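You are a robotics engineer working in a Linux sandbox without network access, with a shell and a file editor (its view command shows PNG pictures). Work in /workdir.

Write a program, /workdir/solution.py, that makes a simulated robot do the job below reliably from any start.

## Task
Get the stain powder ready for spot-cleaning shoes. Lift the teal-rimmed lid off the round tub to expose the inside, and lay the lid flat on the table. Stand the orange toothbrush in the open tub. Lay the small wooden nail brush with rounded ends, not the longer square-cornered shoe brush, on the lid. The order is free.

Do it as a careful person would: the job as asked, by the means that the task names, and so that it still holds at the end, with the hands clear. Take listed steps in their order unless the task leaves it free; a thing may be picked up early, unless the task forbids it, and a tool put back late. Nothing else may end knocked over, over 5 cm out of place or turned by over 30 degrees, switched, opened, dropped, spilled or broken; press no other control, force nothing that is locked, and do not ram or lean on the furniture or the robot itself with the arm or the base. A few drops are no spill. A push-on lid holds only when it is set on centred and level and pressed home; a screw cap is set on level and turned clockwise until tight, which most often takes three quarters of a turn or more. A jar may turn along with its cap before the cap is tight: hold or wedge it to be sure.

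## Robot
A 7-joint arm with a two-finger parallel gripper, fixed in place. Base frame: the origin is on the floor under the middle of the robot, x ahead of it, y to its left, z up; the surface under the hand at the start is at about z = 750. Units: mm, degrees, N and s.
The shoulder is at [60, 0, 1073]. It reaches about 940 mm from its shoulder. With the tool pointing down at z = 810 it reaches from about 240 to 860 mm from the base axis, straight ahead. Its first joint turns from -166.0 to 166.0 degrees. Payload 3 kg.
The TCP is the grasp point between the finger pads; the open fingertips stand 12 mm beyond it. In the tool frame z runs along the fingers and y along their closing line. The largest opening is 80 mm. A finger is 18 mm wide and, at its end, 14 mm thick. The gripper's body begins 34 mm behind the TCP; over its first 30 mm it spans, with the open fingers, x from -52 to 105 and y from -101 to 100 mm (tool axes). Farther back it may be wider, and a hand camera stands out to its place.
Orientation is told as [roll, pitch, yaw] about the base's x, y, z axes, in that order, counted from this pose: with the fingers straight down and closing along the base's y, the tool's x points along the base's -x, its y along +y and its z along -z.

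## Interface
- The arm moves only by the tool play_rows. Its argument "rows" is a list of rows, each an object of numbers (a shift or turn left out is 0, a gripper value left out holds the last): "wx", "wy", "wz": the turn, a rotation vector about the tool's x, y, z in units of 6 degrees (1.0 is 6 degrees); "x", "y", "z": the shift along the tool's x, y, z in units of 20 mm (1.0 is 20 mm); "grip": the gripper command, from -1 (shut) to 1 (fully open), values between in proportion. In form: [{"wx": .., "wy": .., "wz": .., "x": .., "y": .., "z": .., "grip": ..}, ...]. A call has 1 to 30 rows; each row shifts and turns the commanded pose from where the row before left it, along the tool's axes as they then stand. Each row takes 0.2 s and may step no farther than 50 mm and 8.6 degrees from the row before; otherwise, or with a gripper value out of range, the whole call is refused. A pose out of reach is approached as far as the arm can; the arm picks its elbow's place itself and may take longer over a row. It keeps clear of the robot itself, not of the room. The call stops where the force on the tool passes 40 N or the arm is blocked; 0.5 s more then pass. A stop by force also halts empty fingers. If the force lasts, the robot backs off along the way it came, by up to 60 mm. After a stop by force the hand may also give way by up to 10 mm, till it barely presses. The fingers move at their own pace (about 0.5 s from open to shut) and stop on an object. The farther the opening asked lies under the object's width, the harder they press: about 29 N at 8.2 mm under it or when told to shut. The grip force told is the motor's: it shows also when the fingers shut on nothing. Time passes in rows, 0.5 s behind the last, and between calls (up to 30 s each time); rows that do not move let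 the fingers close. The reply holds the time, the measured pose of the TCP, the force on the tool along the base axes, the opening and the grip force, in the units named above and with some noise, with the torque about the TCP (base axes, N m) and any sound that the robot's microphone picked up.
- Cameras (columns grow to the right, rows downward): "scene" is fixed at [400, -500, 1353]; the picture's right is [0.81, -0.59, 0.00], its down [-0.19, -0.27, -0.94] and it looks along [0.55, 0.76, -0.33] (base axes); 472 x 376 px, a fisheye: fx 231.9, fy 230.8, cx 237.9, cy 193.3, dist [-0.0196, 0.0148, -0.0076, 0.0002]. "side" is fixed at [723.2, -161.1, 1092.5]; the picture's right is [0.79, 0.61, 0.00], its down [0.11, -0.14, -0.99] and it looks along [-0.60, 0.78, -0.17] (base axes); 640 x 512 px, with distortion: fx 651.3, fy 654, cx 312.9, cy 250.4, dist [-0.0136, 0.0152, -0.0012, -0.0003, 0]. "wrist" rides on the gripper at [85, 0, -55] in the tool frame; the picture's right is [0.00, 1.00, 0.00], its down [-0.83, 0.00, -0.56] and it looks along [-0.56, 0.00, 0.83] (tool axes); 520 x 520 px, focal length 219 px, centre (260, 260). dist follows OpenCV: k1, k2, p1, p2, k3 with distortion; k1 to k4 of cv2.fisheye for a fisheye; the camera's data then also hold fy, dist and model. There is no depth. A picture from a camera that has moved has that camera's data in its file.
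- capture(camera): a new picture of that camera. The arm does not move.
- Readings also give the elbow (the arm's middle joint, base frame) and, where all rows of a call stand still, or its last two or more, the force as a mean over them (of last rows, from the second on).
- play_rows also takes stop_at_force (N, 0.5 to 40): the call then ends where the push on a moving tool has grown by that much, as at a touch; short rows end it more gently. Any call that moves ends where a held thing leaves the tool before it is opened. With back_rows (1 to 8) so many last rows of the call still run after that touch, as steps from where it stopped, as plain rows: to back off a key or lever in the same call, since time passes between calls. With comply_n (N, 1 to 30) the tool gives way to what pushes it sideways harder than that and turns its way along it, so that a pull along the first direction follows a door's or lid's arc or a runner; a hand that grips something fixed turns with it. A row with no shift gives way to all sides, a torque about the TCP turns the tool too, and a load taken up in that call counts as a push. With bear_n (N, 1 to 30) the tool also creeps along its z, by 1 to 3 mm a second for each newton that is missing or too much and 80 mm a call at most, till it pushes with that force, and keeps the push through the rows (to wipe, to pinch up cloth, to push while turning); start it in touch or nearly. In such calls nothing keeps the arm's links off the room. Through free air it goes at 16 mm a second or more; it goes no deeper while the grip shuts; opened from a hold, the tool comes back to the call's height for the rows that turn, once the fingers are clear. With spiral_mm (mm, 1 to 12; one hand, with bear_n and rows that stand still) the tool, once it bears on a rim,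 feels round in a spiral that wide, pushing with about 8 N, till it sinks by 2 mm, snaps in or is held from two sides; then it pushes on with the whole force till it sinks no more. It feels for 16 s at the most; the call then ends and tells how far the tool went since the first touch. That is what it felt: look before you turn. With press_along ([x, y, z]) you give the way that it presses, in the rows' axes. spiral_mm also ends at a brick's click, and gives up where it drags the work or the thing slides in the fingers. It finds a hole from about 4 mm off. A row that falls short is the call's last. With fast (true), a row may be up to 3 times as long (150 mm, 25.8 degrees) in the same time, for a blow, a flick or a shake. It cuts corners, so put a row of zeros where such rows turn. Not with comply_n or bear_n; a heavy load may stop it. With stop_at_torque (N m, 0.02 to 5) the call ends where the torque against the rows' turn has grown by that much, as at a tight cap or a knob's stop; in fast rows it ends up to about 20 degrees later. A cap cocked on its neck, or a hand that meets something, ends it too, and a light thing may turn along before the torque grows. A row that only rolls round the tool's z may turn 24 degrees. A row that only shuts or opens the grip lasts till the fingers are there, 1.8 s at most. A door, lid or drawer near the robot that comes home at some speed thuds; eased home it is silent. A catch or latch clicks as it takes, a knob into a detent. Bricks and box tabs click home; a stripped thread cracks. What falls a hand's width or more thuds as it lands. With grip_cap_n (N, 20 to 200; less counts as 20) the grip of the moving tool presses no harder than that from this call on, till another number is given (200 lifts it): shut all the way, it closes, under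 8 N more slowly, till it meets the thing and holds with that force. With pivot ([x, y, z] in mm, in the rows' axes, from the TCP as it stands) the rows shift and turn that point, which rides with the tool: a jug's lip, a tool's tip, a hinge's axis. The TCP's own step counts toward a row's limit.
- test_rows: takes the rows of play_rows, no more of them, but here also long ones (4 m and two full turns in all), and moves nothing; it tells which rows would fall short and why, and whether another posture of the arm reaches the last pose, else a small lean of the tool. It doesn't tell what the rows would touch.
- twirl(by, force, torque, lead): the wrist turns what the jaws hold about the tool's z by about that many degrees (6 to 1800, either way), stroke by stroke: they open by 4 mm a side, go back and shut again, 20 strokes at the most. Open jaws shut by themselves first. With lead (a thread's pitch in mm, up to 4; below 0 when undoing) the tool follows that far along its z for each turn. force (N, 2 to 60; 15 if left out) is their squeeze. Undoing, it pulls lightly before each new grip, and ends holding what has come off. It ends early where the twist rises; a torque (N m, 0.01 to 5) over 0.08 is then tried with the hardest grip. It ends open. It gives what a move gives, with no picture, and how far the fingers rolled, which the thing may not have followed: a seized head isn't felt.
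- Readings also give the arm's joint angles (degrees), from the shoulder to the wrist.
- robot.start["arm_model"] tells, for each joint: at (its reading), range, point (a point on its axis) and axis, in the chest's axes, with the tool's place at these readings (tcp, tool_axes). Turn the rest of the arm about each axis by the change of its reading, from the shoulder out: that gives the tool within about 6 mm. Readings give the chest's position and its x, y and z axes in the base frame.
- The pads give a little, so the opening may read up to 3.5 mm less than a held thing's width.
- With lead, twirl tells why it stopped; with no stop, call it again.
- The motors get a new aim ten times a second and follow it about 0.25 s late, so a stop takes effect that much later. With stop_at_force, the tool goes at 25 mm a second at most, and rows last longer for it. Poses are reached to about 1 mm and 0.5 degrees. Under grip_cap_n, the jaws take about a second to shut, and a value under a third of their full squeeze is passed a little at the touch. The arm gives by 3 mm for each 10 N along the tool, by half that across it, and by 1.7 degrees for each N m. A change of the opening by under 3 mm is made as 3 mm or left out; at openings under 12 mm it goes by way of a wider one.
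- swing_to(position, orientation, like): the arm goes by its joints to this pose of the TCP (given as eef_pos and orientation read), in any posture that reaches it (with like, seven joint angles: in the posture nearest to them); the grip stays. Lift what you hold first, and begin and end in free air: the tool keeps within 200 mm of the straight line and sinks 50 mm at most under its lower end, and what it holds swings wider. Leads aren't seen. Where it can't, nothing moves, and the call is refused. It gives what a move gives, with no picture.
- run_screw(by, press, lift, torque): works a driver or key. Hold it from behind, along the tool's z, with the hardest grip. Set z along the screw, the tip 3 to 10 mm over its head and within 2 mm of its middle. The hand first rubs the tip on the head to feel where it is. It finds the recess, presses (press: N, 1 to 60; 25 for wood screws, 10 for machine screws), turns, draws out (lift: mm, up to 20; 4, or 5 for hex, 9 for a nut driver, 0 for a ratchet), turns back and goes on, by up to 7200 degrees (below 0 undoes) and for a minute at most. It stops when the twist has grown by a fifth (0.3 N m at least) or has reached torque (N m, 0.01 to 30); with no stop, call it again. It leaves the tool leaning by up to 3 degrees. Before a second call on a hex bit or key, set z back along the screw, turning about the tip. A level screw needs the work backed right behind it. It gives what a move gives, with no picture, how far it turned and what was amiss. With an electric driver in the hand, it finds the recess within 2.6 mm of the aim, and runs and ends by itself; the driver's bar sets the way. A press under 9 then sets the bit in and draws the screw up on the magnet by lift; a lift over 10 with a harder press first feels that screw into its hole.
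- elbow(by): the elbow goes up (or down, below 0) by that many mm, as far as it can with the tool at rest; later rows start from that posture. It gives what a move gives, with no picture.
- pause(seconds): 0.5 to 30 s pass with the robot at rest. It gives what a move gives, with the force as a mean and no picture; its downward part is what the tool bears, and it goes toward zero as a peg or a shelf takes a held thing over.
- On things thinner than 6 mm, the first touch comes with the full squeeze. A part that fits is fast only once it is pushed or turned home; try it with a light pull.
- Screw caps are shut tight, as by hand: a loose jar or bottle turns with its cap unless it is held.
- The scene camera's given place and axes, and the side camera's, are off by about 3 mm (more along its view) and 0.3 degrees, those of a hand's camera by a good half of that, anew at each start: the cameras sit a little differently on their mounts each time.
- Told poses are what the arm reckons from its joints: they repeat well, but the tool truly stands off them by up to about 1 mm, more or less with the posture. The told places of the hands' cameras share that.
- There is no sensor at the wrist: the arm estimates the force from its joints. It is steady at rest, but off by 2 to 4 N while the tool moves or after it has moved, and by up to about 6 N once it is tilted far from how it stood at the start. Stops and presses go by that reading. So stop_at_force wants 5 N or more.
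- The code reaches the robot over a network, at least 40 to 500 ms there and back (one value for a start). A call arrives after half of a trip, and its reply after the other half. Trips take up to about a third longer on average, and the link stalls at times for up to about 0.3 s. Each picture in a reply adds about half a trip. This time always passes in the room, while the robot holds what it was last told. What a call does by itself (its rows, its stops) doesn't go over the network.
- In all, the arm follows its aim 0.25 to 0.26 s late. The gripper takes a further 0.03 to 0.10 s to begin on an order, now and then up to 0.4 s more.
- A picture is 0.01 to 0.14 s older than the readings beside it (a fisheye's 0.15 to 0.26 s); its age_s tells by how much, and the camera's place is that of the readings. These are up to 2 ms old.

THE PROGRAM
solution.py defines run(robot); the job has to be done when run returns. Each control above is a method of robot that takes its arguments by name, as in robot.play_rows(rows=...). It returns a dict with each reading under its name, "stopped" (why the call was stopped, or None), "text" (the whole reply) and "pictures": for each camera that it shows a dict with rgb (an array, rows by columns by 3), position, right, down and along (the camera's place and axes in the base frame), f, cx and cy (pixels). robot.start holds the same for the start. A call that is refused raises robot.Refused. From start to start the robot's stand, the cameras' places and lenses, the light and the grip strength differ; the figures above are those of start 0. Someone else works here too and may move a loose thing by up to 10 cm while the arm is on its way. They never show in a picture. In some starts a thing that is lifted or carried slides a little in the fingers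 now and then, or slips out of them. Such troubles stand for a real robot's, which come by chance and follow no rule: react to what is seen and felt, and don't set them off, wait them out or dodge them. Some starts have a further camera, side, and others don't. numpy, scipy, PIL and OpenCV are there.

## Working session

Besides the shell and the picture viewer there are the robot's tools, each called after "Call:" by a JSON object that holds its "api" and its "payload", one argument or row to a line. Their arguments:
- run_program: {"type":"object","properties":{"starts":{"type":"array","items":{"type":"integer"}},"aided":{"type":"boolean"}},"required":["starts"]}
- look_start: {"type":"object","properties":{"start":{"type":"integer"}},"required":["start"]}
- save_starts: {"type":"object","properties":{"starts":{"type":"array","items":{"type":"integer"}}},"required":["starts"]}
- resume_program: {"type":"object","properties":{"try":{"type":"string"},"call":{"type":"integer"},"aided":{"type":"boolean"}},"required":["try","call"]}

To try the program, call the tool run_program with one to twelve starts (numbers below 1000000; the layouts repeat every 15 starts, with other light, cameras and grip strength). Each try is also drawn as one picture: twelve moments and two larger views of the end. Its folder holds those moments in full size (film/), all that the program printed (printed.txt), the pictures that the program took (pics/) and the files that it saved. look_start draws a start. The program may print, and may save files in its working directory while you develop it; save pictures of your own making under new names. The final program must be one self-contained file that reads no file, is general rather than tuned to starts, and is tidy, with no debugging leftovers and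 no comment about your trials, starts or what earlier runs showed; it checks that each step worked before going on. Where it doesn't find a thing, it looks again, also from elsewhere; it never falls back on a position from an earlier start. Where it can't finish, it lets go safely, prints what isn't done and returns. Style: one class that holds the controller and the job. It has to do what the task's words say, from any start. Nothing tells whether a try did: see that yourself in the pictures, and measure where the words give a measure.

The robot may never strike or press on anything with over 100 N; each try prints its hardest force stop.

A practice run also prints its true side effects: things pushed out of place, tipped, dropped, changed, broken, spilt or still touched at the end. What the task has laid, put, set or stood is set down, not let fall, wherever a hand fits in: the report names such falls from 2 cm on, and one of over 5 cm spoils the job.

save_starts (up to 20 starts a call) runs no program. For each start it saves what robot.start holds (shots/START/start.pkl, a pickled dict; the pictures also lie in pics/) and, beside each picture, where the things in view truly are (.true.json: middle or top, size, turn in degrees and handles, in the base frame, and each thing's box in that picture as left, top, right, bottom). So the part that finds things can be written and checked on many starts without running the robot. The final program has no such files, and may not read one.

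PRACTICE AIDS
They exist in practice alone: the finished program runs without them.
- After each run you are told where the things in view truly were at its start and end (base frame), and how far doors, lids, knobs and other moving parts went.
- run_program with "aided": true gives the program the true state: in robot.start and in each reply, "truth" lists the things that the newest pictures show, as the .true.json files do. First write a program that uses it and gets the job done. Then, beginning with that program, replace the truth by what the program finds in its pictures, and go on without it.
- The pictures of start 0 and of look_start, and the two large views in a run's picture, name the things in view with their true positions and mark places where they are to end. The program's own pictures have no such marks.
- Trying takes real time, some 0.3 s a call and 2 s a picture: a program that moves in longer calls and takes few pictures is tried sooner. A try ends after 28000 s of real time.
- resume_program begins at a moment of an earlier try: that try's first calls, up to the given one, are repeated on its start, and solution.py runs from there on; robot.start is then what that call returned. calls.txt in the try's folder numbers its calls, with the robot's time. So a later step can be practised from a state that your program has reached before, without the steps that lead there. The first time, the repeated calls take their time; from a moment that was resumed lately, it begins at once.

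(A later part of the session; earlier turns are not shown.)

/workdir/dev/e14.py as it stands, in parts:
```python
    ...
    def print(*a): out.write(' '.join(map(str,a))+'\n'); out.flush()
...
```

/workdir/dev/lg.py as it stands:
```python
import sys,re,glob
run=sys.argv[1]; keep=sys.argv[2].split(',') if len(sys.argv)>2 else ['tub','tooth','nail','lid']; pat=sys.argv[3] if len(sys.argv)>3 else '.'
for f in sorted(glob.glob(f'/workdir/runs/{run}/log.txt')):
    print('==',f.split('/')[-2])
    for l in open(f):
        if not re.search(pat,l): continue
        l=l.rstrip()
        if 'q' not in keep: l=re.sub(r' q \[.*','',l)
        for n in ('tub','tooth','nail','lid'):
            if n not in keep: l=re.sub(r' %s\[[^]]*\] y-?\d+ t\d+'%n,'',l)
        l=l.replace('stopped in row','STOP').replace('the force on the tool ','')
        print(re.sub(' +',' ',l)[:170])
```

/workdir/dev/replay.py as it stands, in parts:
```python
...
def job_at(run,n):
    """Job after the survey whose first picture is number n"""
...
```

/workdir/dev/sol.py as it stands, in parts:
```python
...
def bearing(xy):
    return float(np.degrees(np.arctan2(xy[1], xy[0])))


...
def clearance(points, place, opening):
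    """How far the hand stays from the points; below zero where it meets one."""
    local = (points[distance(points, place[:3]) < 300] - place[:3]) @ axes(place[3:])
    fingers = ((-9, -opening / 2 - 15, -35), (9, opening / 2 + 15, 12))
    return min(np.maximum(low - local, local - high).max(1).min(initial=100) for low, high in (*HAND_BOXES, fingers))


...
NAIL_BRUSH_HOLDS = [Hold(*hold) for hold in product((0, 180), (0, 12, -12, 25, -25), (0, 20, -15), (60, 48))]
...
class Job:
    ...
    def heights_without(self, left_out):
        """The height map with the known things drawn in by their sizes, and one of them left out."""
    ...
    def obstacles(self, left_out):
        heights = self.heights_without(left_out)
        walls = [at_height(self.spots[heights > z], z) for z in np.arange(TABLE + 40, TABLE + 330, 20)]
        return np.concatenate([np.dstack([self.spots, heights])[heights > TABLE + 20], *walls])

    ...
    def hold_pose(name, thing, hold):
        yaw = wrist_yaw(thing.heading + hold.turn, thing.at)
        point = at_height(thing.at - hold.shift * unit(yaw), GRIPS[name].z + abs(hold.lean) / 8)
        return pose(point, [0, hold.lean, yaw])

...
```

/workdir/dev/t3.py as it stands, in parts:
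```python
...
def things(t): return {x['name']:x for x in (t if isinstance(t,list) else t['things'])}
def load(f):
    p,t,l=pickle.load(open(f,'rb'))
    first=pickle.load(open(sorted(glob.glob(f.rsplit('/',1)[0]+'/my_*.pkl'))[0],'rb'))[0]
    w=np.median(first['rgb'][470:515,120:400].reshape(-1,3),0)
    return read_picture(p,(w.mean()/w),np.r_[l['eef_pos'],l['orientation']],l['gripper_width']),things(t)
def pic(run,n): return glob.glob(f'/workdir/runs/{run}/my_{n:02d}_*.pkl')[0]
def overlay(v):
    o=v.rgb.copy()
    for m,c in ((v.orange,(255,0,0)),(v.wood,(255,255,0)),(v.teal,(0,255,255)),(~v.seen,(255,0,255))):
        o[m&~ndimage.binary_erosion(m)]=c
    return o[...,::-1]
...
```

Call:
{"api": "run_program", "payload": {
  "starts": [26,27,28,29,30,31,32,33,34,35,36,37],
  "aided": true
}}

```text
start 26: the program ran to its end; ended at 170 s after 117 calls; force stops 0; side effects: none; picture: runs/042_start26/film.png
truly, at the start (base frame, mm): stain powder tub middle [130.0, 570.0, 813.0], turned 0.0 degrees; toothbrush middle [330.0, 450.0, 758.0], turned 0.0 degrees; nail brush middle [310.0, 580.0, 767.0], turned 0.0 degrees; lid middle [130.0, 570.0, 874.0], turned 0.0 degrees
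truly, at the end (base frame, mm): stain powder tub middle [124.0, 572.0, 813.0], turned 1.0 degrees; toothbrush middle [94.0, 588.0, 848.0], turned -28.0 degrees; nail brush middle [72.0, 429.0, 776.0], turned 20.0 degrees; lid middle [71.0, 430.0, 755.0], turned 1.0 degrees; scrubber handle middle [421.0, 661.0, 803.0], turned to 14.9 degrees (shut 0.0, open 80.0)
truly, parts that move: scrubber handle turns from 0 (shut) to 80 (open) degrees: 14.9 at the start, 14.9 to 14.9 on the way, 14.9 at the end; right box flap turns from -255 (shut) to 0 (open) degrees: 0.1 at the start, 0.1 to 0.1 on the way, 0.1 at the end; front box flap turns from -245 (shut) to 0 (open) degrees: 0.1 at the start, 0.1 to 0.1 on the way, 0.1 at the end
Done: the lid lies on the table.
Done: the nail brush lies on the lid.
Done: the toothbrush stands in the tub.

start 27: the program ran to its end; ended at 234 s after 167 calls; force stops 0; side effects: none; picture: runs/042_start27/film.png
truly, at the start (base frame, mm): stain powder tub middle [130.0, 570.0, 813.0], turned 0.0 degrees; toothbrush middle [330.0, 450.0, 758.0], turned 0.0 degrees; nail brush middle [310.0, 580.0, 767.0], turned 0.0 degrees; lid middle [130.0, 570.0, 874.0], turned 0.0 degrees; front box flap middle [-235.0, 630.0, 954.0], turned to 0.1 degrees (shut -245.0, open 0.0)
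truly, at the end (base frame, mm): stain powder tub middle [122.0, 574.0, 813.0], turned 1.0 degrees; toothbrush middle [92.0, 590.0, 848.0], turned -28.0 degrees; nail brush middle [40.0, 449.0, 776.0], turned 10.0 degrees; lid middle [39.0, 445.0, 755.0], turned 1.0 degrees; scrubber handle middle [421.0, 661.0, 803.0], turned to 14.9 degrees (shut 0.0, open 80.0)
truly, parts that move: front box flap turns from -245 (shut) to 0 (open) degrees: 0.1 at the start, 0.1 to 0.1 on the way, 0.1 at the end; scrubber handle turns from 0 (shut) to 80 (open) degrees: 14.9 at the start, 14.9 to 14.9 on the way, 14.9 at the end; right box flap turns from -255 (shut) to 0 (open) degrees: 0.1 at the start, 0.1 to 0.1 on the way, 0.1 at the end
Trouble: the fingers missed the lid's edge
Trouble: stopped in row 4: the held thing left the tool; the commanded
Done: the lid lies on the table.
Done: the nail brush lies on the lid.
Done: the toothbrush stands in the tub.

start 28: the program ran to its end; ended at 159 s after 114 calls; force stops 0; side effects: none; picture: runs/042_start28/film.png
truly, at the start (base frame, mm): stain powder tub middle [130.0, 570.0, 813.0], turned 0.0 degrees; toothbrush middle [330.0, 450.0, 758.0], turned 0.0 degrees; nail brush middle [310.0, 580.0, 767.0], turned 0.0 degrees; lid middle [130.0, 570.0, 874.0], turned 0.0 degrees; scrubber handle middle [421.0, 661.0, 803.0], turned to 14.9 degrees (shut 0.0, open 80.0)
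truly, at the end (base frame, mm): stain powder tub middle [121.0, 573.0, 813.0], turned 0.0 degrees; toothbrush middle [90.0, 587.0, 848.0], turned -23.0 degrees; nail brush middle [60.0, 429.0, 776.0], turned 8.0 degrees; lid middle [59.0, 430.0, 755.0], turned -1.0 degrees; scrubber handle middle [421.0, 661.0, 803.0], turned to 14.9 degrees (shut 0.0, open 80.0)
truly, parts that move: scrubber handle turns from 0 (shut) to 80 (open) degrees: 14.9 at the start, 14.9 to 14.9 on the way, 14.9 at the end; right box flap turns from -255 (shut) to 0 (open) degrees: 0.1 at the start, 0.1 to 0.1 on the way, 0.1 at the end; front box flap turns from -245 (shut) to 0 (open) degrees: 0.1 at the start, 0.1 to 0.1 on the way, 0.1 at the end
Done: the lid lies on the table.
Done: the nail brush lies on the lid.
Done: the toothbrush stands in the tub.

start 29: the program ran to its end; ended at 187 s after 134 calls; force stops 0; side effects: none; picture: runs/042_start29/film.png
truly, at the start (base frame, mm): stain powder tub middle [130.0, 570.0, 813.0], turned 0.0 degrees; toothbrush middle [330.0, 450.0, 758.0], turned 0.0 degrees; nail brush middle [310.0, 580.0, 767.0], turned 0.0 degrees; lid middle [130.0, 570.0, 874.0], turned 0.0 degrees; front box flap middle [-235.0, 630.0, 954.0], turned to 0.1 degrees (shut -245.0, open 0.0)
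truly, at the end (base frame, mm): stain powder tub middle [119.0, 575.0, 813.0], turned 1.0 degrees; toothbrush middle [88.0, 587.0, 848.0], turned -24.0 degrees; nail brush middle [55.0, 431.0, 776.0], turned 9.0 degrees; lid middle [56.0, 432.0, 755.0], turned 1.0 degrees; scrubber handle middle [421.0, 661.0, 803.0], turned to 14.9 degrees (shut 0.0, open 80.0); shoe rack middle [331.0, 896.0, 1148.0], turned 0.0 degrees; black trainer middle [253.0, 924.0, 1282.0], turned 0.0 degrees; black boot middle [463.0, 895.0, 1296.0], turned 93.0 degrees; white scrubber middle [455.0, 728.0, 778.0], turned 63.0 degrees; cream charging lead middle [502.0, 795.0, 850.0]
truly, parts that move: front box flap turns from -245 (shut) to 0 (open) degrees: 0.1 at the start, 0.1 to 0.1 on the way, 0.1 at the end; scrubber handle turns from 0 (shut) to 80 (open) degrees: 14.9 at the start, 14.9 to 14.9 on the way, 14.9 at the end; right box flap turns from -255 (shut) to 0 (open) degrees: 0.1 at the start, 0.1 to 0.1 on the way, 0.1 at the end
Trouble: the hand has no room at the nail brush
Done: the lid lies on the table.
Done: the nail brush lies on the lid.
Done: the toothbrush stands in the tub.

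start 30: the program ran to its end; ended at 194 s after 114 calls; force stops 0; side effects: none; picture: runs/042_start30/film.png
truly, at the start (base frame, mm): stain powder tub middle [180.0, 570.0, 813.0], turned 0.0 degrees; toothbrush middle [380.0, 450.0, 758.0], turned 0.0 degrees; nail brush middle [360.0, 580.0, 767.0], turned 0.0 degrees; lid middle [180.0, 570.0, 874.0], turned 0.0 degrees
truly, at the end (base frame, mm): stain powder tub middle [170.0, 574.0, 813.0], turned 1.0 degrees; toothbrush middle [141.0, 590.0, 848.0], turned -34.0 degrees; nail brush middle [98.0, 429.0, 776.0], turned 2.0 degrees; lid middle [100.0, 431.0, 755.0], turned 0.0 degrees
truly, parts that move: scrubber handle turns from 0 (shut) to 80 (open) degrees: 14.9 at the start, 14.9 to 14.9 on the way, 14.9 at the end; right box flap turns from -255 (shut) to 0 (open) degrees: 0.1 at the start, 0.1 to 0.1 on the way, 0.1 at the end; front box flap turns from -245 (shut) to 0 (open) degrees: 0.1 at the start, 0.1 to 0.1 on the way, 0.1 at the end
Done: the lid lies on the table.
Done: the nail brush lies on the lid.
Done: the toothbrush stands in the tub.

start 31: the program ran to its end; ended at 155 s after 115 calls; force stops 0; side effects: none; picture: runs/042_start31/film.png
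truly, at the start (base frame, mm): stain powder tub middle [180.0, 520.0, 813.0], turned 0.0 degrees; toothbrush middle [380.0, 400.0, 758.0], turned 0.0 degrees; nail brush middle [360.0, 530.0, 767.0], turned 0.0 degrees; lid middle [180.0, 520.0, 874.0], turned 0.0 degrees; scrubber handle middle [471.0, 611.0, 803.0], turned to 14.9 degrees (shut 0.0, open 80.0)
truly, at the end (base frame, mm): stain powder tub middle [171.0, 523.0, 813.0], turned -1.0 degrees; toothbrush middle [142.0, 540.0, 848.0], turned -32.0 degrees; nail brush middle [103.0, 381.0, 776.0], turned 0.0 degrees; lid middle [102.0, 383.0, 755.0], turned -2.0 degrees; right box flap middle [4.0, 794.0, 955.0], turned to 0.1 degrees (shut -255.0, open 0.0); shoe rack middle [381.0, 846.0, 1148.0], turned 0.0 degrees; black trainer middle [303.0, 874.0, 1282.0], turned 0.0 degrees; scrubber handle middle [471.0, 611.0, 803.0], turned to 14.9 degrees (shut 0.0, open 80.0); front box flap middle [-185.0, 580.0, 954.0], turned to 0.1 degrees (shut -245.0, open 0.0)
truly, parts that move: scrubber handle turns from 0 (shut) to 80 (open) degrees: 14.9 at the start, 14.9 to 14.9 on the way, 14.9 at the end; right box flap turns from -255 (shut) to 0 (open) degrees: 0.1 at the start, 0.1 to 0.1 on the way, 0.1 at the end; front box flap turns from -245 (shut) to 0 (open) degrees: 0.1 at the start, 0.1 to 0.1 on the way, 0.1 at the end
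Done: the lid lies on the table.
Done: the nail brush lies on the lid.
Done: the toothbrush stands in the tub.

start 32: the program ran to its end; ended at 167 s after 117 calls; force stops 0; side effects: none; picture: runs/042_start32/film.png
truly, at the start (base frame, mm): stain powder tub middle [130.0, 570.0, 813.0], turned 0.0 degrees; toothbrush middle [330.0, 450.0, 758.0], turned 0.0 degrees; nail brush middle [310.0, 580.0, 767.0], turned 0.0 degrees; lid middle [130.0, 570.0, 874.0], turned 0.0 degrees; front box flap middle [-235.0, 630.0, 954.0], turned to 0.1 degrees (shut -245.0, open 0.0); tan sandal middle [-123.0, 809.0, 971.0], turned 71.0 degrees; right box flap middle [-46.0, 844.0, 955.0], turned to 0.1 degrees (shut -255.0, open 0.0); red trainer middle [-238.0, 854.0, 943.0], turned 76.0 degrees
truly, at the end (base frame, mm): stain powder tub middle [123.0, 573.0, 813.0], turned 0.0 degrees; toothbrush middle [94.0, 589.0, 848.0], turned -25.0 degrees; nail brush middle [71.0, 432.0, 776.0], turned 6.0 degrees; lid middle [70.0, 430.0, 755.0], turned 0.0 degrees; scrubber handle middle [421.0, 661.0, 803.0], turned to 14.9 degrees (shut 0.0, open 80.0)
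truly, parts that move: front box flap turns from -245 (shut) to 0 (open) degrees: 0.1 at the start, 0.1 to 0.1 on the way, 0.1 at the end; right box flap turns from -255 (shut) to 0 (open) degrees: 0.1 at the start, 0.1 to 0.1 on the way, 0.1 at the end; scrubber handle turns from 0 (shut) to 80 (open) degrees: 14.9 at the start, 14.9 to 14.9 on the way, 14.9 at the end
Done: the lid lies on the table.
Done: the nail brush lies on the lid.
Done: the toothbrush stands in the tub.

start 33: the program ran to its end; ended at 281 s after 205 calls; force stops 0; side effects: none; picture: runs/042_start33/film.png
truly, at the start (base frame, mm): stain powder tub middle [180.0, 570.0, 813.0], turned 0.0 degrees; toothbrush middle [380.0, 450.0, 758.0], turned 0.0 degrees; nail brush middle [360.0, 580.0, 767.0], turned 0.0 degrees; lid middle [180.0, 570.0, 874.0], turned 0.0 degrees; front box flap middle [-185.0, 630.0, 954.0], turned to 0.1 degrees (shut -245.0, open 0.0); tan sandal middle [-73.0, 809.0, 971.0], turned 71.0 degrees; navy deck shoe middle [-295.0, 772.0, 879.0], turned -85.0 degrees; red trainer middle [-188.0, 854.0, 943.0], turned 76.0 degrees; right box flap middle [4.0, 844.0, 955.0], turned to 0.1 degrees (shut -255.0, open 0.0); black trainer middle [-228.0, 877.0, 1009.0], turned 78.0 degrees; cardboard box middle [-187.0, 836.0, 894.0], turned 0.0 degrees
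truly, at the end (base frame, mm): stain powder tub middle [166.0, 576.0, 813.0], turned -1.0 degrees; toothbrush middle [139.0, 593.0, 848.0], turned -32.0 degrees; nail brush middle [64.0, 451.0, 776.0], turned -8.0 degrees; lid middle [66.0, 448.0, 755.0], turned -1.0 degrees
truly, parts that move: front box flap turns from -245 (shut) to 0 (open) degrees: 0.1 at the start, 0.1 to 0.1 on the way, 0.1 at the end; right box flap turns from -255 (shut) to 0 (open) degrees: 0.1 at the start, 0.1 to 0.1 on the way, 0.1 at the end; scrubber handle turns from 0 (shut) to 80 (open) degrees: 14.9 at the start, 14.9 to 14.9 on the way, 14.9 at the end
Trouble: the nail brush is no longer where it was
Trouble: the hand has no room at the nail brush
Trouble: the hand has no room at the nail brush
Trouble: the hand has no room at the nail brush
Trouble: the toothbrush is not in sight
Trouble: the nail brush is not in sight
Trouble: the toothbrush is not in sight
Done: the lid lies on the table.
Done: the nail brush lies on the lid.
Done: the toothbrush stands in the tub.

start 34: the program ran to its end; ended at 182 s after 115 calls; force stops 0; side effects: none; picture: runs/042_start34/film.png
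truly, at the start (base frame, mm): stain powder tub middle [180.0, 520.0, 813.0], turned 0.0 degrees; toothbrush middle [380.0, 400.0, 758.0], turned 0.0 degrees; nail brush middle [360.0, 530.0, 767.0], turned 0.0 degrees; lid middle [180.0, 520.0, 874.0], turned 0.0 degrees; front box flap middle [-185.0, 580.0, 954.0], turned to 0.1 degrees (shut -245.0, open 0.0)
truly, at the end (base frame, mm): stain powder tub middle [171.0, 524.0, 813.0], turned -1.0 degrees; toothbrush middle [142.0, 541.0, 848.0], turned -38.0 degrees; nail brush middle [58.0, 406.0, 776.0], turned 7.0 degrees; lid middle [54.0, 402.0, 755.0], turned -2.0 degrees; right box flap middle [4.0, 794.0, 955.0], turned to 0.1 degrees (shut -255.0, open 0.0); shoe rack middle [381.0, 846.0, 1148.0], turned 0.0 degrees; black trainer middle [303.0, 874.0, 1282.0], turned 0.0 degrees; front box flap middle [-185.0, 580.0, 954.0], turned to 0.1 degrees (shut -245.0, open 0.0); scrubber handle middle [471.0, 611.0, 803.0], turned to 14.9 degrees (shut 0.0, open 80.0); tan sandal middle [-73.0, 759.0, 971.0], turned 71.0 degrees
truly, parts that move: front box flap turns from -245 (shut) to 0 (open) degrees: 0.1 at the start, 0.1 to 0.1 on the way, 0.1 at the end; scrubber handle turns from 0 (shut) to 80 (open) degrees: 14.9 at the start, 14.9 to 14.9 on the way, 14.9 at the end; right box flap turns from -255 (shut) to 0 (open) degrees: 0.1 at the start, 0.1 to 0.1 on the way, 0.1 at the end
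Done: the lid lies on the table.
Done: the nail brush lies on the lid.
Done: the toothbrush stands in the tub.

start 35: the program ran to its end; ended at 474 s after 356 calls; force stops 0; side effects: none; picture: runs/042_start35/film.png
truly, at the start (base frame, mm): stain powder tub middle [130.0, 570.0, 813.0], turned 0.0 degrees; toothbrush middle [330.0, 450.0, 758.0], turned 0.0 degrees; nail brush middle [310.0, 580.0, 767.0], turned 0.0 degrees; lid middle [130.0, 570.0, 874.0], turned 0.0 degrees; front box flap middle [-235.0, 630.0, 954.0], turned to 0.1 degrees (shut -245.0, open 0.0); right box flap middle [-46.0, 844.0, 955.0], turned to 0.1 degrees (shut -255.0, open 0.0); charging lead plug middle [-31.0, 745.0, 753.0], turned -105.0 degrees; red trainer middle [-238.0, 854.0, 943.0], turned 76.0 degrees
truly, at the end (base frame, mm): stain powder tub middle [118.0, 574.0, 813.0], turned -1.0 degrees; toothbrush middle [88.0, 590.0, 848.0], turned -27.0 degrees; nail brush middle [52.0, 432.0, 776.0], turned 8.0 degrees; lid middle [53.0, 429.0, 755.0], turned -1.0 degrees; scrubber handle middle [421.0, 661.0, 803.0], turned to 14.9 degrees (shut 0.0, open 80.0)
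truly, parts that move: front box flap turns from -245 (shut) to 0 (open) degrees: 0.1 at the start, 0.1 to 0.1 on the way, 0.1 at the end; right box flap turns from -255 (shut) to 0 (open) degrees: 0.1 at the start, 0.1 to 0.1 on the way, 0.1 at the end; scrubber handle turns from 0 (shut) to 80 (open) degrees: 14.9 at the start, 14.9 to 14.9 on the way, 14.9 at the end
Trouble: stopped in row 4: the held thing left the tool; the commanded
Trouble: stopped in row 5: the held thing left the tool; the commanded
Trouble: stopped in row 5: the held thing left the tool; the commanded
Trouble: stopped in row 4: the held thing left the tool; the commanded
Trouble: stopped in row 4: the held thing left the tool; the commanded
Trouble: stopped in row 6: the held thing left the tool; the commanded
Trouble: stopped in row 5: the held thing left the tool; the commanded
Done: the lid lies on the table.
Done: the nail brush lies on the lid.
Done: the toothbrush stands in the tub.

start 36: the program ran to its end; ended at 210 s after 145 calls; force stops 0; side effects: none; picture: runs/042_start36/film.png
truly, at the start (base frame, mm): stain powder tub middle [180.0, 570.0, 813.0], turned 0.0 degrees; toothbrush middle [380.0, 450.0, 758.0], turned 0.0 degrees; nail brush middle [360.0, 580.0, 767.0], turned 0.0 degrees; lid middle [180.0, 570.0, 874.0], turned 0.0 degrees; front box flap middle [-185.0, 630.0, 954.0], turned to 0.1 degrees (shut -245.0, open 0.0); tan sandal middle [-73.0, 809.0, 971.0], turned 71.0 degrees; right box flap middle [4.0, 844.0, 955.0], turned to 0.1 degrees (shut -255.0, open 0.0); red trainer middle [-188.0, 854.0, 943.0], turned 76.0 degrees; black trainer middle [-228.0, 877.0, 1009.0], turned 78.0 degrees; cardboard box middle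 [-187.0, 836.0, 894.0], turned 0.0 degrees
truly, at the end (base frame, mm): stain powder tub middle [171.0, 573.0, 813.0], turned 1.0 degrees; toothbrush middle [143.0, 592.0, 848.0], turned -31.0 degrees; nail brush middle [82.0, 449.0, 776.0], turned 5.0 degrees; lid middle [82.0, 445.0, 755.0], turned -2.0 degrees
truly, parts that move: front box flap turns from -245 (shut) to 0 (open) degrees: 0.1 at the start, 0.1 to 0.1 on the way, 0.1 at the end; right box flap turns from -255 (shut) to 0 (open) degrees: 0.1 at the start, 0.1 to 0.1 on the way, 0.1 at the end; scrubber handle turns from 0 (shut) to 80 (open) degrees: 14.9 at the start, 14.9 to 14.9 on the way, 14.9 at the end
Trouble: the fingers missed the lid's edge
Done: the lid lies on the table.
Done: the nail brush lies on the lid.
Done: the toothbrush stands in the tub.

start 37: the program ran to its end; ended at 159 s after 114 calls; force stops 0; side effects: none; picture: runs/042_start37/film.png
truly, at the start (base frame, mm): stain powder tub middle [180.0, 520.0, 813.0], turned 0.0 degrees; toothbrush middle [380.0, 400.0, 758.0], turned 0.0 degrees; nail brush middle [360.0, 530.0, 767.0], turned 0.0 degrees; lid middle [180.0, 520.0, 874.0], turned 0.0 degrees; front box flap middle [-185.0, 580.0, 954.0], turned to 0.1 degrees (shut -245.0, open 0.0); right box flap middle [4.0, 794.0, 955.0], turned to 0.1 degrees (shut -255.0, open 0.0); tan sandal middle [-73.0, 759.0, 971.0], turned 71.0 degrees; navy deck shoe middle [-113.0, 730.0, 870.0], turned 87.0 degrees; red trainer middle [-188.0, 804.0, 943.0], turned 76.0 degrees; black trainer middle [303.0, 874.0, 1282.0], turned 0.0 degrees
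truly, at the end (base frame, mm): stain powder tub middle [169.0, 524.0, 813.0], turned -5.0 degrees; toothbrush middle [139.0, 541.0, 849.0], turned -35.0 degrees; nail brush middle [89.0, 386.0, 776.0], turned 2.0 degrees; lid middle [86.0, 385.0, 755.0], turned -3.0 degrees; right box flap middle [4.0, 794.0, 955.0], turned to 0.1 degrees (shut -255.0, open 0.0); shoe rack middle [381.0, 846.0, 1148.0], turned 0.0 degrees; black trainer middle [303.0, 874.0, 1282.0], turned 0.0 degrees; front box flap middle [-185.0, 580.0, 954.0], turned to 0.1 degrees (shut -245.0, open 0.0); scrubber handle middle [471.0, 611.0, 803.0], turned to 14.9 degrees (shut 0.0, open 80.0); tan sandal middle [-73.0, 759.0, 971.0], turned 71.0 degrees
truly, parts that move: front box flap turns from -245 (shut) to 0 (open) degrees: 0.1 at the start, 0.1 to 0.1 on the way, 0.1 at the end; right box flap turns from -255 (shut) to 0 (open) degrees: 0.1 at the start, 0.1 to 0.1 on the way, 0.1 at the end; scrubber handle turns from 0 (shut) to 80 (open) degrees: 14.9 at the start, 14.9 to 14.9 on the way, 14.9 at the end
Done: the lid lies on the table.
Done: the nail brush lies on the lid.
Done: the toothbrush stands in the tub.
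```

```bash
cd /workdir; python dev/lg.py '042_start35' nail,tooth 'PRINT|STOP|stopped|pick_up.*w [1-3]' | cut -c1-220 | head -60
```

```text
== 042_start35
63 pick_up:699 88.8 [309,581,773,0,0,0] w 35.6 tooth[330,450,758] y0 t0 nail[310,581,767] y0 t0 
65 lift:725 90.6 [309,581,813,0,0,0] w 0.0 tooth[330,450,758] y0 t0 nail[310,567,767] y0 t0 HELD[-1,-14,46] STOP 4: the held thing left the tool; the commande 
PRINT Trouble: STOP 4: the held thing left the tool; the commanded pose is now the measured one
86 pick_up:699 116.5 [261,452,765,0,0,0] w 13.4 tooth[330,450,759] y-1 t8 nail[310,567,767] y0 t0 
89 watch_tub:509 120.0 [261,452,920,0,0,0] w 0.0 tooth[338,454,761] y-2 t7 HELD[-77,3,159] nail[310,567,767] y0 t0 STOP 5: the held thing left the tool; the commande ['he
PRINT Trouble: STOP 5: the held thing left the tool; the commanded pose is now the measured one
110 pick_up:699 145.3 [309,568,774,0,0,0] w 35.6 tooth[338,452,758] y-2 t11 nail[310,568,767] y0 t1 
116 set_down:759 161.1 [51,432,783,0,0,9] w 35.6 tooth[338,452,758] y-2 t11 nail[52,432,776] y8 t0 HELD[-1,0,7] STOP 14: changed by as much 
137 pick_up:695 187.0 [270,455,764,0,0,-2] w 39.6 tooth[338,452,758] y-2 t11 nail[52,432,776] y8 t0 
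138 pick_up:699 188.0 [270,455,764,0,0,-2] w 13.2 tooth[338,452,758] y-2 t13 nail[52,432,776] y8 t0 
141 watch_tub:509 191.2 [270,455,900,0,0,-2] w 0.0 tooth[341,456,759] y-3 t1 HELD[-71,3,141] nail[52,432,776] y8 t0 STOP 5: the held thing left the tool; the commande 
PRINT Trouble: STOP 5: the held thing left the tool; the commanded pose is now the measured one
161 pick_up:695 215.7 [273,462,763,0,0,-3] w 39.8 tooth[341,456,758] y-3 t0 nail[52,432,776] y8 t0 
162 pick_up:699 216.7 [273,462,763,0,0,-3] w 13.6 tooth[341,456,759] y-4 t8 nail[52,432,776] y8 t0 
166 watch_tub:509 221.5 [235,507,968,0,0,-3] w 0.0 tooth[322,492,758] y-7 t8 HELD[-88,-9,210] nail[52,432,776] y8 t0 STOP 4: the held thing left the tool; the commande ['
PRINT Trouble: STOP 4: the held thing left the tool; the commanded pose is now the measured one
186 pick_up:699 245.5 [319,495,763,0,0,-6] w 11.4 tooth[322,493,759] y-8 t21 nail[52,432,776] y8 t0 
212 pick_up:699 282.6 [286,475,763,0,0,-7] w 13.6 tooth[353,465,759] y-8 t5 nail[52,432,776] y8 t0 
215 watch_tub:509 285.8 [286,474,880,0,0,-7] w 0.0 tooth[357,465,758] y-9 t10 HELD[-72,0,122] nail[52,432,776] y8 t0 STOP 4: the held thing left the tool; the commande 
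PRINT Trouble: STOP 4: the held thing left the tool; the commanded pose is now the measured one
235 pick_up:699 310.5 [290,478,764,0,0,-9] w 13.2 tooth[357,465,758] y-10 t13 nail[52,432,776] y8 t0 
239 watch_tub:509 315.5 [220,533,994,0,0,-9] w 0.0 tooth[309,499,761] y-6 t127 HELD[-92,-19,233] nail[52,432,776] y8 t0 STOP 6: the held thing left the tool; the commande
PRINT Trouble: STOP 6: the held thing left the tool; the commanded pose is now the measured one
257 pick_up:695 337.9 [308,516,764,0,0,-2] w 39.8 tooth[310,515,758] y-2 t0 nail[52,432,776] y8 t0 
258 pick_up:699 339.0 [308,516,764,0,0,-2] w 11.2 tooth[310,515,759] y-2 t4 nail[52,432,776] y8 t0 
262 set_down:759 349.7 [307,456,764,0,0,-2] w 11.2 tooth[310,456,758] y-2 t4 HELD[-3,0,6] nail[52,432,776] y8 t0 STOP 16: changed by as much 
284 pick_up:699 376.2 [244,461,764,0,0,-2] w 13.6 tooth[310,457,759] y-3 t6 nail[52,432,776] y8 t0 
287 watch_tub:509 379.8 [242,460,919,0,0,-2] w 0.0 tooth[254,452,764] y1 t16 HELD[-12,-8,155] nail[52,432,776] y8 t0 STOP 5: the held thing left the tool; the commande 
PRINT Trouble: STOP 5: the held thing left the tool; the commanded pose is now the measured one
307 pick_up:699 404.0 [251,455,764,0,0,1] w 11.0 tooth[253,455,759] y2 t5 nail[52,432,776] y8 t0 
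332 pick_up:699 440.0 [244,455,764,0,0,1] w 13.6 tooth[313,455,759] y1 t4 nail[52,432,776] y8 t0 
341 stand_toot:815 457.4 [79,595,916,1,78,-26] w 13.6 tooth[88,590,848] y-27 t78 HELD[-69,0,5] nail[52,432,776] y8 t0 STOP 11: changed by as much 
PRINT Done: the lid lies on the table.
PRINT Done: the nail brush lies on the lid.
PRINT Done: the toothbrush stands in the tub.
```

```bash
cd /workdir && python dev/lg.py '042_start33' nail,tooth,lid 'PRINT|PIC' | cut -c1-160 | head -70; python dev/lg.py '042_start29' nail,tooth 'PRINT|PIC' | cut -c1-160 | head -30
```

```text
== 042_start33
5 survey:447 PIC my_00_survey tooth[380,450,758] y0 t0 nail[360,580,767] y0 t0 lid[180,570,874] y0 t0
7 survey:447 PIC my_01_survey tooth[380,450,758] y0 t0 nail[360,580,767] y0 t0 lid[180,570,874] y0 t0
9 survey:447 PIC my_02_survey tooth[380,450,758] y0 t0 nail[360,580,767] y0 t0 lid[180,570,874] y0 t0
11 survey:447 PIC my_03_survey tooth[380,450,758] y0 t0 nail[360,580,767] y0 t0 lid[180,570,874] y0 t0
13 watch_tub:510 PIC my_04_watch_tub tooth[380,450,758] y0 t0 nail[360,580,767] y0 t0 lid[180,570,874] y0 t0
48 survey:447 PIC my_05_survey tooth[380,450,758] y0 t0 nail[360,580,767] y0 t0 lid[66,448,755] y-1 t0
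50 survey:447 PIC my_06_survey tooth[380,450,758] y0 t0 nail[360,580,767] y0 t0 lid[66,448,755] y-1 t0
52 survey:447 PIC my_07_survey tooth[380,450,758] y0 t0 nail[360,580,767] y0 t0 lid[66,448,755] y-1 t0
54 survey:447 PIC my_08_survey tooth[380,450,758] y0 t0 nail[360,580,767] y0 t0 lid[66,448,755] y-1 t0
58 hover_over:683 PIC my_09_hover_over tooth[380,450,758] y0 t0 nail[417,601,767] y0 t0 lid[66,448,755] y-1 t0
PRINT Trouble: the nail brush is no longer where it was
64 survey:447 PIC my_10_survey tooth[380,450,758] y0 t0 nail[433,606,767] y0 t0 lid[66,448,755] y-1 t0
66 survey:447 PIC my_11_survey tooth[380,450,758] y0 t0 nail[433,606,767] y0 t0 lid[66,448,755] y-1 t0
68 survey:447 PIC my_12_survey tooth[380,450,758] y0 t0 nail[433,606,767] y0 t0 lid[66,448,755] y-1 t0
70 survey:447 PIC my_13_survey tooth[380,450,758] y0 t0 nail[433,606,767] y0 t0 lid[66,448,755] y-1 t0
74 hover_over:683 PIC my_14_hover_over tooth[380,450,758] y0 t0 nail[433,606,767] y0 t0 lid[66,448,755] y-1 t0
76 hover_over:683 PIC my_15_hover_over tooth[380,450,758] y0 t0 nail[433,606,767] y0 t0 lid[66,448,755] y-1 t0
80 pick_up:704 PIC my_16_pick_up tooth[380,451,758] y-1 t11 nail[433,606,767] y0 t0 lid[66,448,755] y-1 t0
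84 watch_tub:510 PIC my_17_watch_tub tooth[301,575,1029] y-1 t11 nail[433,606,767] y0 t0 lid[66,448,755] y-1 t0
97 survey:447 PIC my_18_survey tooth[139,593,848] y-32 t76 nail[433,606,767] y0 t0 lid[66,448,755] y-1 t0
99 survey:447 PIC my_19_survey tooth[139,593,848] y-32 t76 nail[433,606,767] y0 t0 lid[66,448,755] y-1 t0
101 survey:447 PIC my_20_survey tooth[139,593,848] y-32 t76 nail[433,606,767] y0 t0 lid[66,448,755] y-1 t0
103 survey:447 PIC my_21_survey tooth[139,593,848] y-32 t76 nail[433,606,767] y0 t0 lid[66,448,755] y-1 t0
PRINT Trouble: the hand has no room at the nail brush
108 survey:447 PIC my_22_survey tooth[139,593,848] y-32 t76 nail[433,606,767] y0 t0 lid[66,448,755] y-1 t0
110 survey:447 PIC my_23_survey tooth[139,593,848] y-32 t76 nail[433,606,767] y0 t0 lid[66,448,755] y-1 t0
112 survey:447 PIC my_24_survey tooth[139,593,848] y-32 t76 nail[433,606,767] y0 t0 lid[66,448,755] y-1 t0
114 survey:447 PIC my_25_survey tooth[139,593,848] y-32 t76 nail[433,606,767] y0 t0 lid[66,448,755] y-1 t0
118 hover_over:683 PIC my_26_hover_over tooth[139,593,848] y-32 t76 nail[433,606,767] y0 t0 lid[66,448,755] y-1 t0
PRINT Trouble: the hand has no room at the nail brush
124 survey:447 PIC my_27_survey tooth[139,593,848] y-32 t76 nail[433,606,767] y0 t0 lid[66,448,755] y-1 t0
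126 survey:447 PIC my_28_survey tooth[139,593,848] y-32 t76 nail[433,606,767] y0 t0 lid[66,448,755] y-1 t0
128 survey:447 PIC my_29_survey tooth[139,593,848] y-32 t76 nail[433,606,767] y0 t0 lid[66,448,755] y-1 t0
130 survey:447 PIC my_30_survey tooth[139,593,848] y-32 t76 nail[433,606,767] y0 t0 lid[66,448,755] y-1 t0
PRINT Trouble: the hand has no room at the nail brush
135 survey:447 PIC my_31_survey tooth[139,593,848] y-32 t76 nail[433,606,767] y0 t0 lid[66,448,755] y-1 t0
137 survey:447 PIC my_32_survey tooth[139,593,848] y-32 t76 nail[433,606,767] y0 t0 lid[66,448,755] y-1 t0
139 survey:447 PIC my_33_survey tooth[139,593,848] y-32 t76 nail[433,606,767] y0 t0 lid[66,448,755] y-1 t0
141 survey:447 PIC my_34_survey tooth[139,593,848] y-32 t76 nail[433,606,767] y0 t0 lid[66,448,755] y-1 t0
PRINT Trouble: the toothbrush is not in sight
146 survey:447 PIC my_35_survey tooth[139,593,848] y-32 t76 nail[433,606,767] y0 t0 lid[66,448,755] y-1 t0
148 survey:447 PIC my_36_survey tooth[139,593,848] y-32 t76 nail[433,606,767] y0 t0 lid[66,448,755] y-1 t0
150 survey:447 PIC my_37_survey tooth[139,593,848] y-32 t76 nail[433,606,767] y0 t0 lid[66,448,755] y-1 t0
152 survey:447 PIC my_38_survey tooth[139,593,848] y-32 t76 nail[433,606,767] y0 t0 lid[66,448,755] y-1 t0
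PRINT Trouble: the nail brush is not in sight
157 survey:447 PIC my_39_survey tooth[139,593,848] y-32 t76 nail[433,606,767] y0 t0 lid[66,448,755] y-1 t0
159 survey:447 PIC my_40_survey tooth[139,593,848] y-32 t76 nail[433,606,767] y0 t0 lid[66,448,755] y-1 t0
161 survey:447 PIC my_41_survey tooth[139,593,848] y-32 t76 nail[433,606,767] y0 t0 lid[66,448,755] y-1 t0
163 survey:447 PIC my_42_survey tooth[139,593,848] y-32 t76 nail[433,606,767] y0 t0 lid[66,448,755] y-1 t0
PRINT Trouble: the toothbrush is not in sight
168 survey:447 PIC my_43_survey tooth[139,593,848] y-32 t76 nail[433,606,767] y0 t0 lid[66,448,755] y-1 t0
170 survey:447 PIC my_44_survey tooth[139,593,848] y-32 t76 nail[433,606,767] y0 t0 lid[66,448,755] y-1 t0
172 survey:447 PIC my_45_survey tooth[139,593,848] y-32 t76 nail[433,606,767] y0 t0 lid[66,448,755] y-1 t0
174 survey:447 PIC my_46_survey tooth[139,593,848] y-32 t76 nail[433,606,767] y0 t0 lid[66,448,755] y-1 t0
178 hover_over:683 PIC my_47_hover_over tooth[139,593,848] y-32 t76 nail[433,606,767] y0 t0 lid[66,448,755] y-1 t0
180 hover_over:683 PIC my_48_hover_over tooth[139,593,848] y-32 t76 nail[433,606,767] y0 t0 lid[66,448,755] y-1 t0
184 pick_up:704 PIC my_49_pick_up tooth[139,593,848] y-32 t76 nail[433,606,767] y0 t0 lid[66,448,755] y-1 t0
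191 lay_nail_b:773 PIC my_50_lay_nail_brush tooth[139,593,848] y-32 t76 nail[64,451,808] y-8 t0 lid[66,448,755] y-1 t0
199 survey:447 PIC my_51_survey tooth[139,593,848] y-32 t76 nail[64,451,776] y-8 t0 lid[66,448,755] y-1 t0
201 survey:447 PIC my_52_survey tooth[139,593,848] y-32 t76 nail[64,451,776] y-8 t0 lid[66,448,755] y-1 t0
203 survey:447 PIC my_53_survey tooth[139,593,848] y-32 t76 nail[64,451,776] y-8 t0 lid[66,448,755] y-1 t0
205 survey:447 PIC my_54_survey tooth[139,593,848] y-32 t76 nail[64,451,776] y-8 t0 lid[66,448,755] y-1 t0
PRINT Done: the lid lies on the table.
PRINT Done: the nail brush lies on the lid.
PRINT Done: the toothbrush stands in the tub.
== 042_start29
9 survey:447 PIC my_00_survey tooth[330,450,758] y0 t0 nail[310,580,767] y0 t0
11 survey:447 PIC my_01_survey tooth[330,450,758] y0 t0 nail[310,580,767] y0 t0
13 survey:447 PIC my_02_survey tooth[330,450,758] y0 t0 nail[310,580,767] y0 t0
15 survey:447 PIC my_03_survey tooth[330,450,758] y0 t0 nail[310,580,767] y0 t0
17 watch_tub:510 PIC my_04_watch_tub tooth[330,450,758] y0 t0 nail[310,580,767] y0 t0
52 survey:447 PIC my_05_survey tooth[330,450,758] y0 t0 nail[310,580,767] y0 t0
54 survey:447 PIC my_06_survey tooth[330,450,758] y0 t0 nail[310,580,767] y0 t0
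56 survey:447 PIC my_07_survey tooth[330,450,758] y0 t0 nail[310,580,767] y0 t0
58 survey:447 PIC my_08_survey tooth[330,450,758] y0 t0 nail[310,580,767] y0 t0
62 hover_over:683 PIC my_09_hover_over tooth[330,450,758] y0 t0 nail[280,550,767] y1 t0
PRINT Trouble: the hand has no room at the nail brush
68 survey:447 PIC my_10_survey tooth[330,450,758] y0 t0 nail[240,513,767] y2 t0
70 survey:447 PIC my_11_survey tooth[330,450,758] y0 t0 nail[240,513,767] y2 t0
72 survey:447 PIC my_12_survey tooth[330,450,758] y0 t0 nail[240,513,767] y2 t0
74 survey:447 PIC my_13_survey tooth[330,450,758] y0 t0 nail[240,513,767] y2 t0
78 hover_over:683 PIC my_14_hover_over tooth[330,450,758] y0 t0 nail[240,513,767] y2 t0
80 hover_over:683 PIC my_15_hover_over tooth[330,450,758] y0 t0 nail[240,513,767] y2 t0
84 pick_up:704 PIC my_16_pick_up tooth[330,450,759] y1 t2 nail[240,513,767] y2 t0
88 watch_tub:510 PIC my_17_watch_tub tooth[249,573,1030] y1 t2 nail[240,513,767] y2 t0
101 survey:447 PIC my_18_survey tooth[88,587,848] y-24 t77 nail[240,513,767] y2 t0
103 survey:447 PIC my_19_survey tooth[88,587,848] y-24 t77 nail[240,513,767] y2 t0
105 survey:447 PIC my_20_survey tooth[88,587,848] y-24 t77 nail[240,513,767] y2 t0
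107 survey:447 PIC my_21_survey tooth[88,587,848] y-24 t77 nail[240,513,767] y2 t0
111 hover_over:683 PIC my_22_hover_over tooth[88,587,848] y-24 t77 nail[240,513,767] y2 t0
113 hover_over:683 PIC my_23_hover_over tooth[88,587,848] y-24 t77 nail[240,513,767] y2 t0
117 pick_up:704 PIC my_24_pick_up tooth[88,587,848] y-24 t77 nail[240,515,767] y1 t0
120 lay_nail_b:773 PIC my_25_lay_nail_brush tooth[88,587,848] y-24 t77 nail[55,431,807] y8 t0
128 survey:447 PIC my_26_survey tooth[88,587,848] y-24 t77 nail[55,431,776] y9 t0
130 survey:447 PIC my_27_survey tooth[88,587,848] y-24 t77 nail[55,431,776] y9 t0
```

```bash
cd /workdir/dev && cat replay.py t3.py | head -80; python lg.py '042_start33' nail 'hover|pick_up|lift|carry' | tail -22 | cut -c1-150
```

```text
from t3 import *
import sol
def job_at(run,n):
    """Job after the survey whose first picture is number n"""
    fs=[pic(run,n+i) for i in range(4)]
    vs=[load(f) for f in fs]
    j=Job.__new__(Job); j.held=None; j.lookout=0; j.things={}; j.done=set(); j.lid_is_loose=True
    it=iter(vs)
    j.grip=lambda *a:None; j.note=lambda r:None; j.robot=SimpleNamespace(elbow=lambda by:None); j.travel=lambda *a:None; j.look=lambda:next(it)[0]
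    j.aim=j.place=np.array([200,470,1130,0,30,0.])
    j.survey(); j.views=[v for v,t in vs]; j.truth=vs[0][1]
    return j
def hm(j,name=None):
    h=j.heights_without(name) if name else j.heights
    im=cv2.applyColorMap(np.clip((h-720)/180*255,0,255).astype(np.uint8),cv2.COLORMAP_JET); im[h==0]=0
    return cv2.resize(im,(520,520),interpolation=cv2.INTER_NEAREST)
import sys,glob,pickle,time; sys.path.insert(0,'/workdir/dev')
from sol import *
np.set_printoptions(precision=1,suppress=True,linewidth=200)
def things(t): return {x['name']:x for x in (t if isinstance(t,list) else t['things'])}
def load(f):
    p,t,l=pickle.load(open(f,'rb'))
    first=pickle.load(open(sorted(glob.glob(f.rsplit('/',1)[0]+'/my_*.pkl'))[0],'rb'))[0]
    w=np.median(first['rgb'][470:515,120:400].reshape(-1,3),0)
    return read_picture(p,(w.mean()/w),np.r_[l['eef_pos'],l['orientation']],l['gripper_width']),things(t)
def pic(run,n): return glob.glob(f'/workdir/runs/{run}/my_{n:02d}_*.pkl')[0]
def overlay(v):
    o=v.rgb.copy()
    for m,c in ((v.orange,(255,0,0)),(v.wood,(255,255,0)),(v.teal,(0,255,255)),(~v.seen,(255,0,255))):
        o[m&~ndimage.binary_erosion(m)]=c
    return o[...,::-1]
def hmap(a,b):
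    spots=grid(a.position[:2]+(50,40),450,MAP_CELL); h=map_heights(stereo_points(a,b),spots)
    im=cv2.applyColorMap(np.clip((h-720)/180*255,0,255).astype(np.uint8),cv2.COLORMAP_JET); im[h==0]=0
    return cv2.resize(im,(520,520),interpolation=cv2.INTER_NEAREST)
80 pick_up:704 PIC my_16_pick_up nail[433,606,767] y0 t0
81 lift:725 109.6 [310,454,805,0,0,0] w 13.7 HELD[-70,-2,6] nail[433,606,767] y0 t0 
115 hover_over:678 153.7 [277,530,1129,0,30,0] w 59.7 nail[433,606,767] y0 t0 
116 hover_over:680 159.2 [403,610,1010,0,20,176] w 59.7 nail[433,606,767] y0 t0 
117 hover_over:680 161.2 [404,610,843,0,20,176] w 59.7 nail[433,606,767] y0 t0 
118 hover_over:683 PIC my_26_hover_over nail[433,606,767] y0 t0
175 hover_over:678 227.5 [205,471,1129,0,30,0] w 59.7 nail[433,606,767] y0 t0 
176 hover_over:680 232.9 [401,609,1009,0,20,178] w 59.7 nail[433,606,767] y0 t0 
177 hover_over:680 235.0 [402,609,843,0,20,177] w 59.7 nail[433,606,767] y0 t0 
178 hover_over:683 PIC my_47_hover_over nail[433,606,767] y0 t0
179 hover_over:680 236.1 [410,606,842,0,20,179] w 59.7 nail[433,606,767] y0 t0 
180 hover_over:683 PIC my_48_hover_over nail[433,606,767] y0 t0
181 hover_over:680 237.1 [410,606,842,0,20,179] w 59.7 nail[433,606,767] y0 t0 
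182 pick_up:695 241.2 [407,606,775,0,20,178] w 59.7 nail[433,606,767] y0 t0 
183 pick_up:699 242.7 [407,606,775,0,20,179] w 35.9 nail[433,606,767] y0 t0 
184 pick_up:704 PIC my_49_pick_up nail[433,606,767] y0 t0
185 lift:722 244.0 [407,605,779,0,20,178] w 35.9 nail[433,605,771] y0 t0 HELD[21,0,16] 
186 lift:723 246.2 [408,570,779,0,20,178] w 35.9 nail[434,569,771] y-1 t0 HELD[22,0,17] 
187 lift:725 247.6 [407,569,815,0,20,178] w 35.9 nail[433,569,807] y-1 t0 HELD[22,-1,16] 
188 carry:754 255.8 [178,434,815,0,20,-117] w 35.9 nail[190,458,807] y64 t0 HELD[22,0,17] 
189 carry:754 259.4 [37,457,815,0,20,172] w 35.9 nail[63,454,807] y-8 t0 HELD[22,-1,17] 
190 carry:755 260.2 [38,454,816,0,20,172] w 35.9 nail[64,451,808] y-8 t0 HELD[22,-1,16] 
```

```bash
cd /workdir/dev && cat > r1.py <<'EOF'
from replay import *
j=job_at('042_start33',18); j2=job_at('042_start33',43)
v=load(pic('042_start33',47))[0]
def crop(j):
    h=j.heights_without('nail brush'); c=np.round((np.array([433,606])-j.spots[0,0])/5).astype(int)
    h=h[c[0]-40:c[0]+40,c[1]-40:c[1]+40]
    im=cv2.applyColorMap(np.clip((h-720)/180*255,0,255).astype(np.uint8),cv2.COLORMAP_JET); im[h==0]=0
    return cv2.resize(im,(400,400),interpolation=cv2.INTER_NEAREST)
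r=lambda a:cv2.resize(a,(400,400))
cv2.imwrite('/workdir/dev/v.png',np.hstack([r(overlay(j.views[1])),r(overlay(v)),crop(j),crop(j2)]))
for jj in (j,j2):
    th=jj.things['nail brush']; P=jj.obstacles('nail brush'); print(th)
    res=sorted([(round(clearance(P,jj.hold_pose('nail brush',th,h),h.opening),1),tuple(h),round(abs(jj.hold_pose('nail brush',th,h)[5]-bearing(th.at)-45))) for h in NAIL_BRUSH_HOLDS],reverse=True)[:6]; print(res)
EOF
python r1.py
```

```text
namespace(at=array([427.4, 606.4]), heading=np.float64(-2.4119412821674677), length=np.float64(109.78606042329216), width=np.float64(49.28666622719368), area=4272.900426257402)
[(np.float64(0.3), (180, -25, 20, 60), 78), (np.float64(0.3), (180, -25, 20, 48), 78), (np.float64(-4.1), (180, -12, 20, 60), 78), (np.float64(-4.1), (180, -12, 20, 48), 78), (np.float64(-4.3), (0, 25, -15, 60), 102), (np.float64(-4.3), (0, 25, -15, 48), 102)]
namespace(at=array([426., 607.]), heading=np.float64(-2.4638989266671434), length=np.float64(109.65085338667507), width=np.float64(49.732599523332624), area=4224.74747479707)
[(np.float64(10.7), (180, -25, 20, 60), 78), (np.float64(10.7), (180, -25, 20, 48), 78), (np.float64(6.3), (180, -12, 20, 60), 78), (np.float64(6.3), (180, -12, 20, 48), 78), (np.float64(5.5), (0, 25, -15, 60), 102), (np.float64(5.5), (0, 25, -15, 48), 102)]
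```

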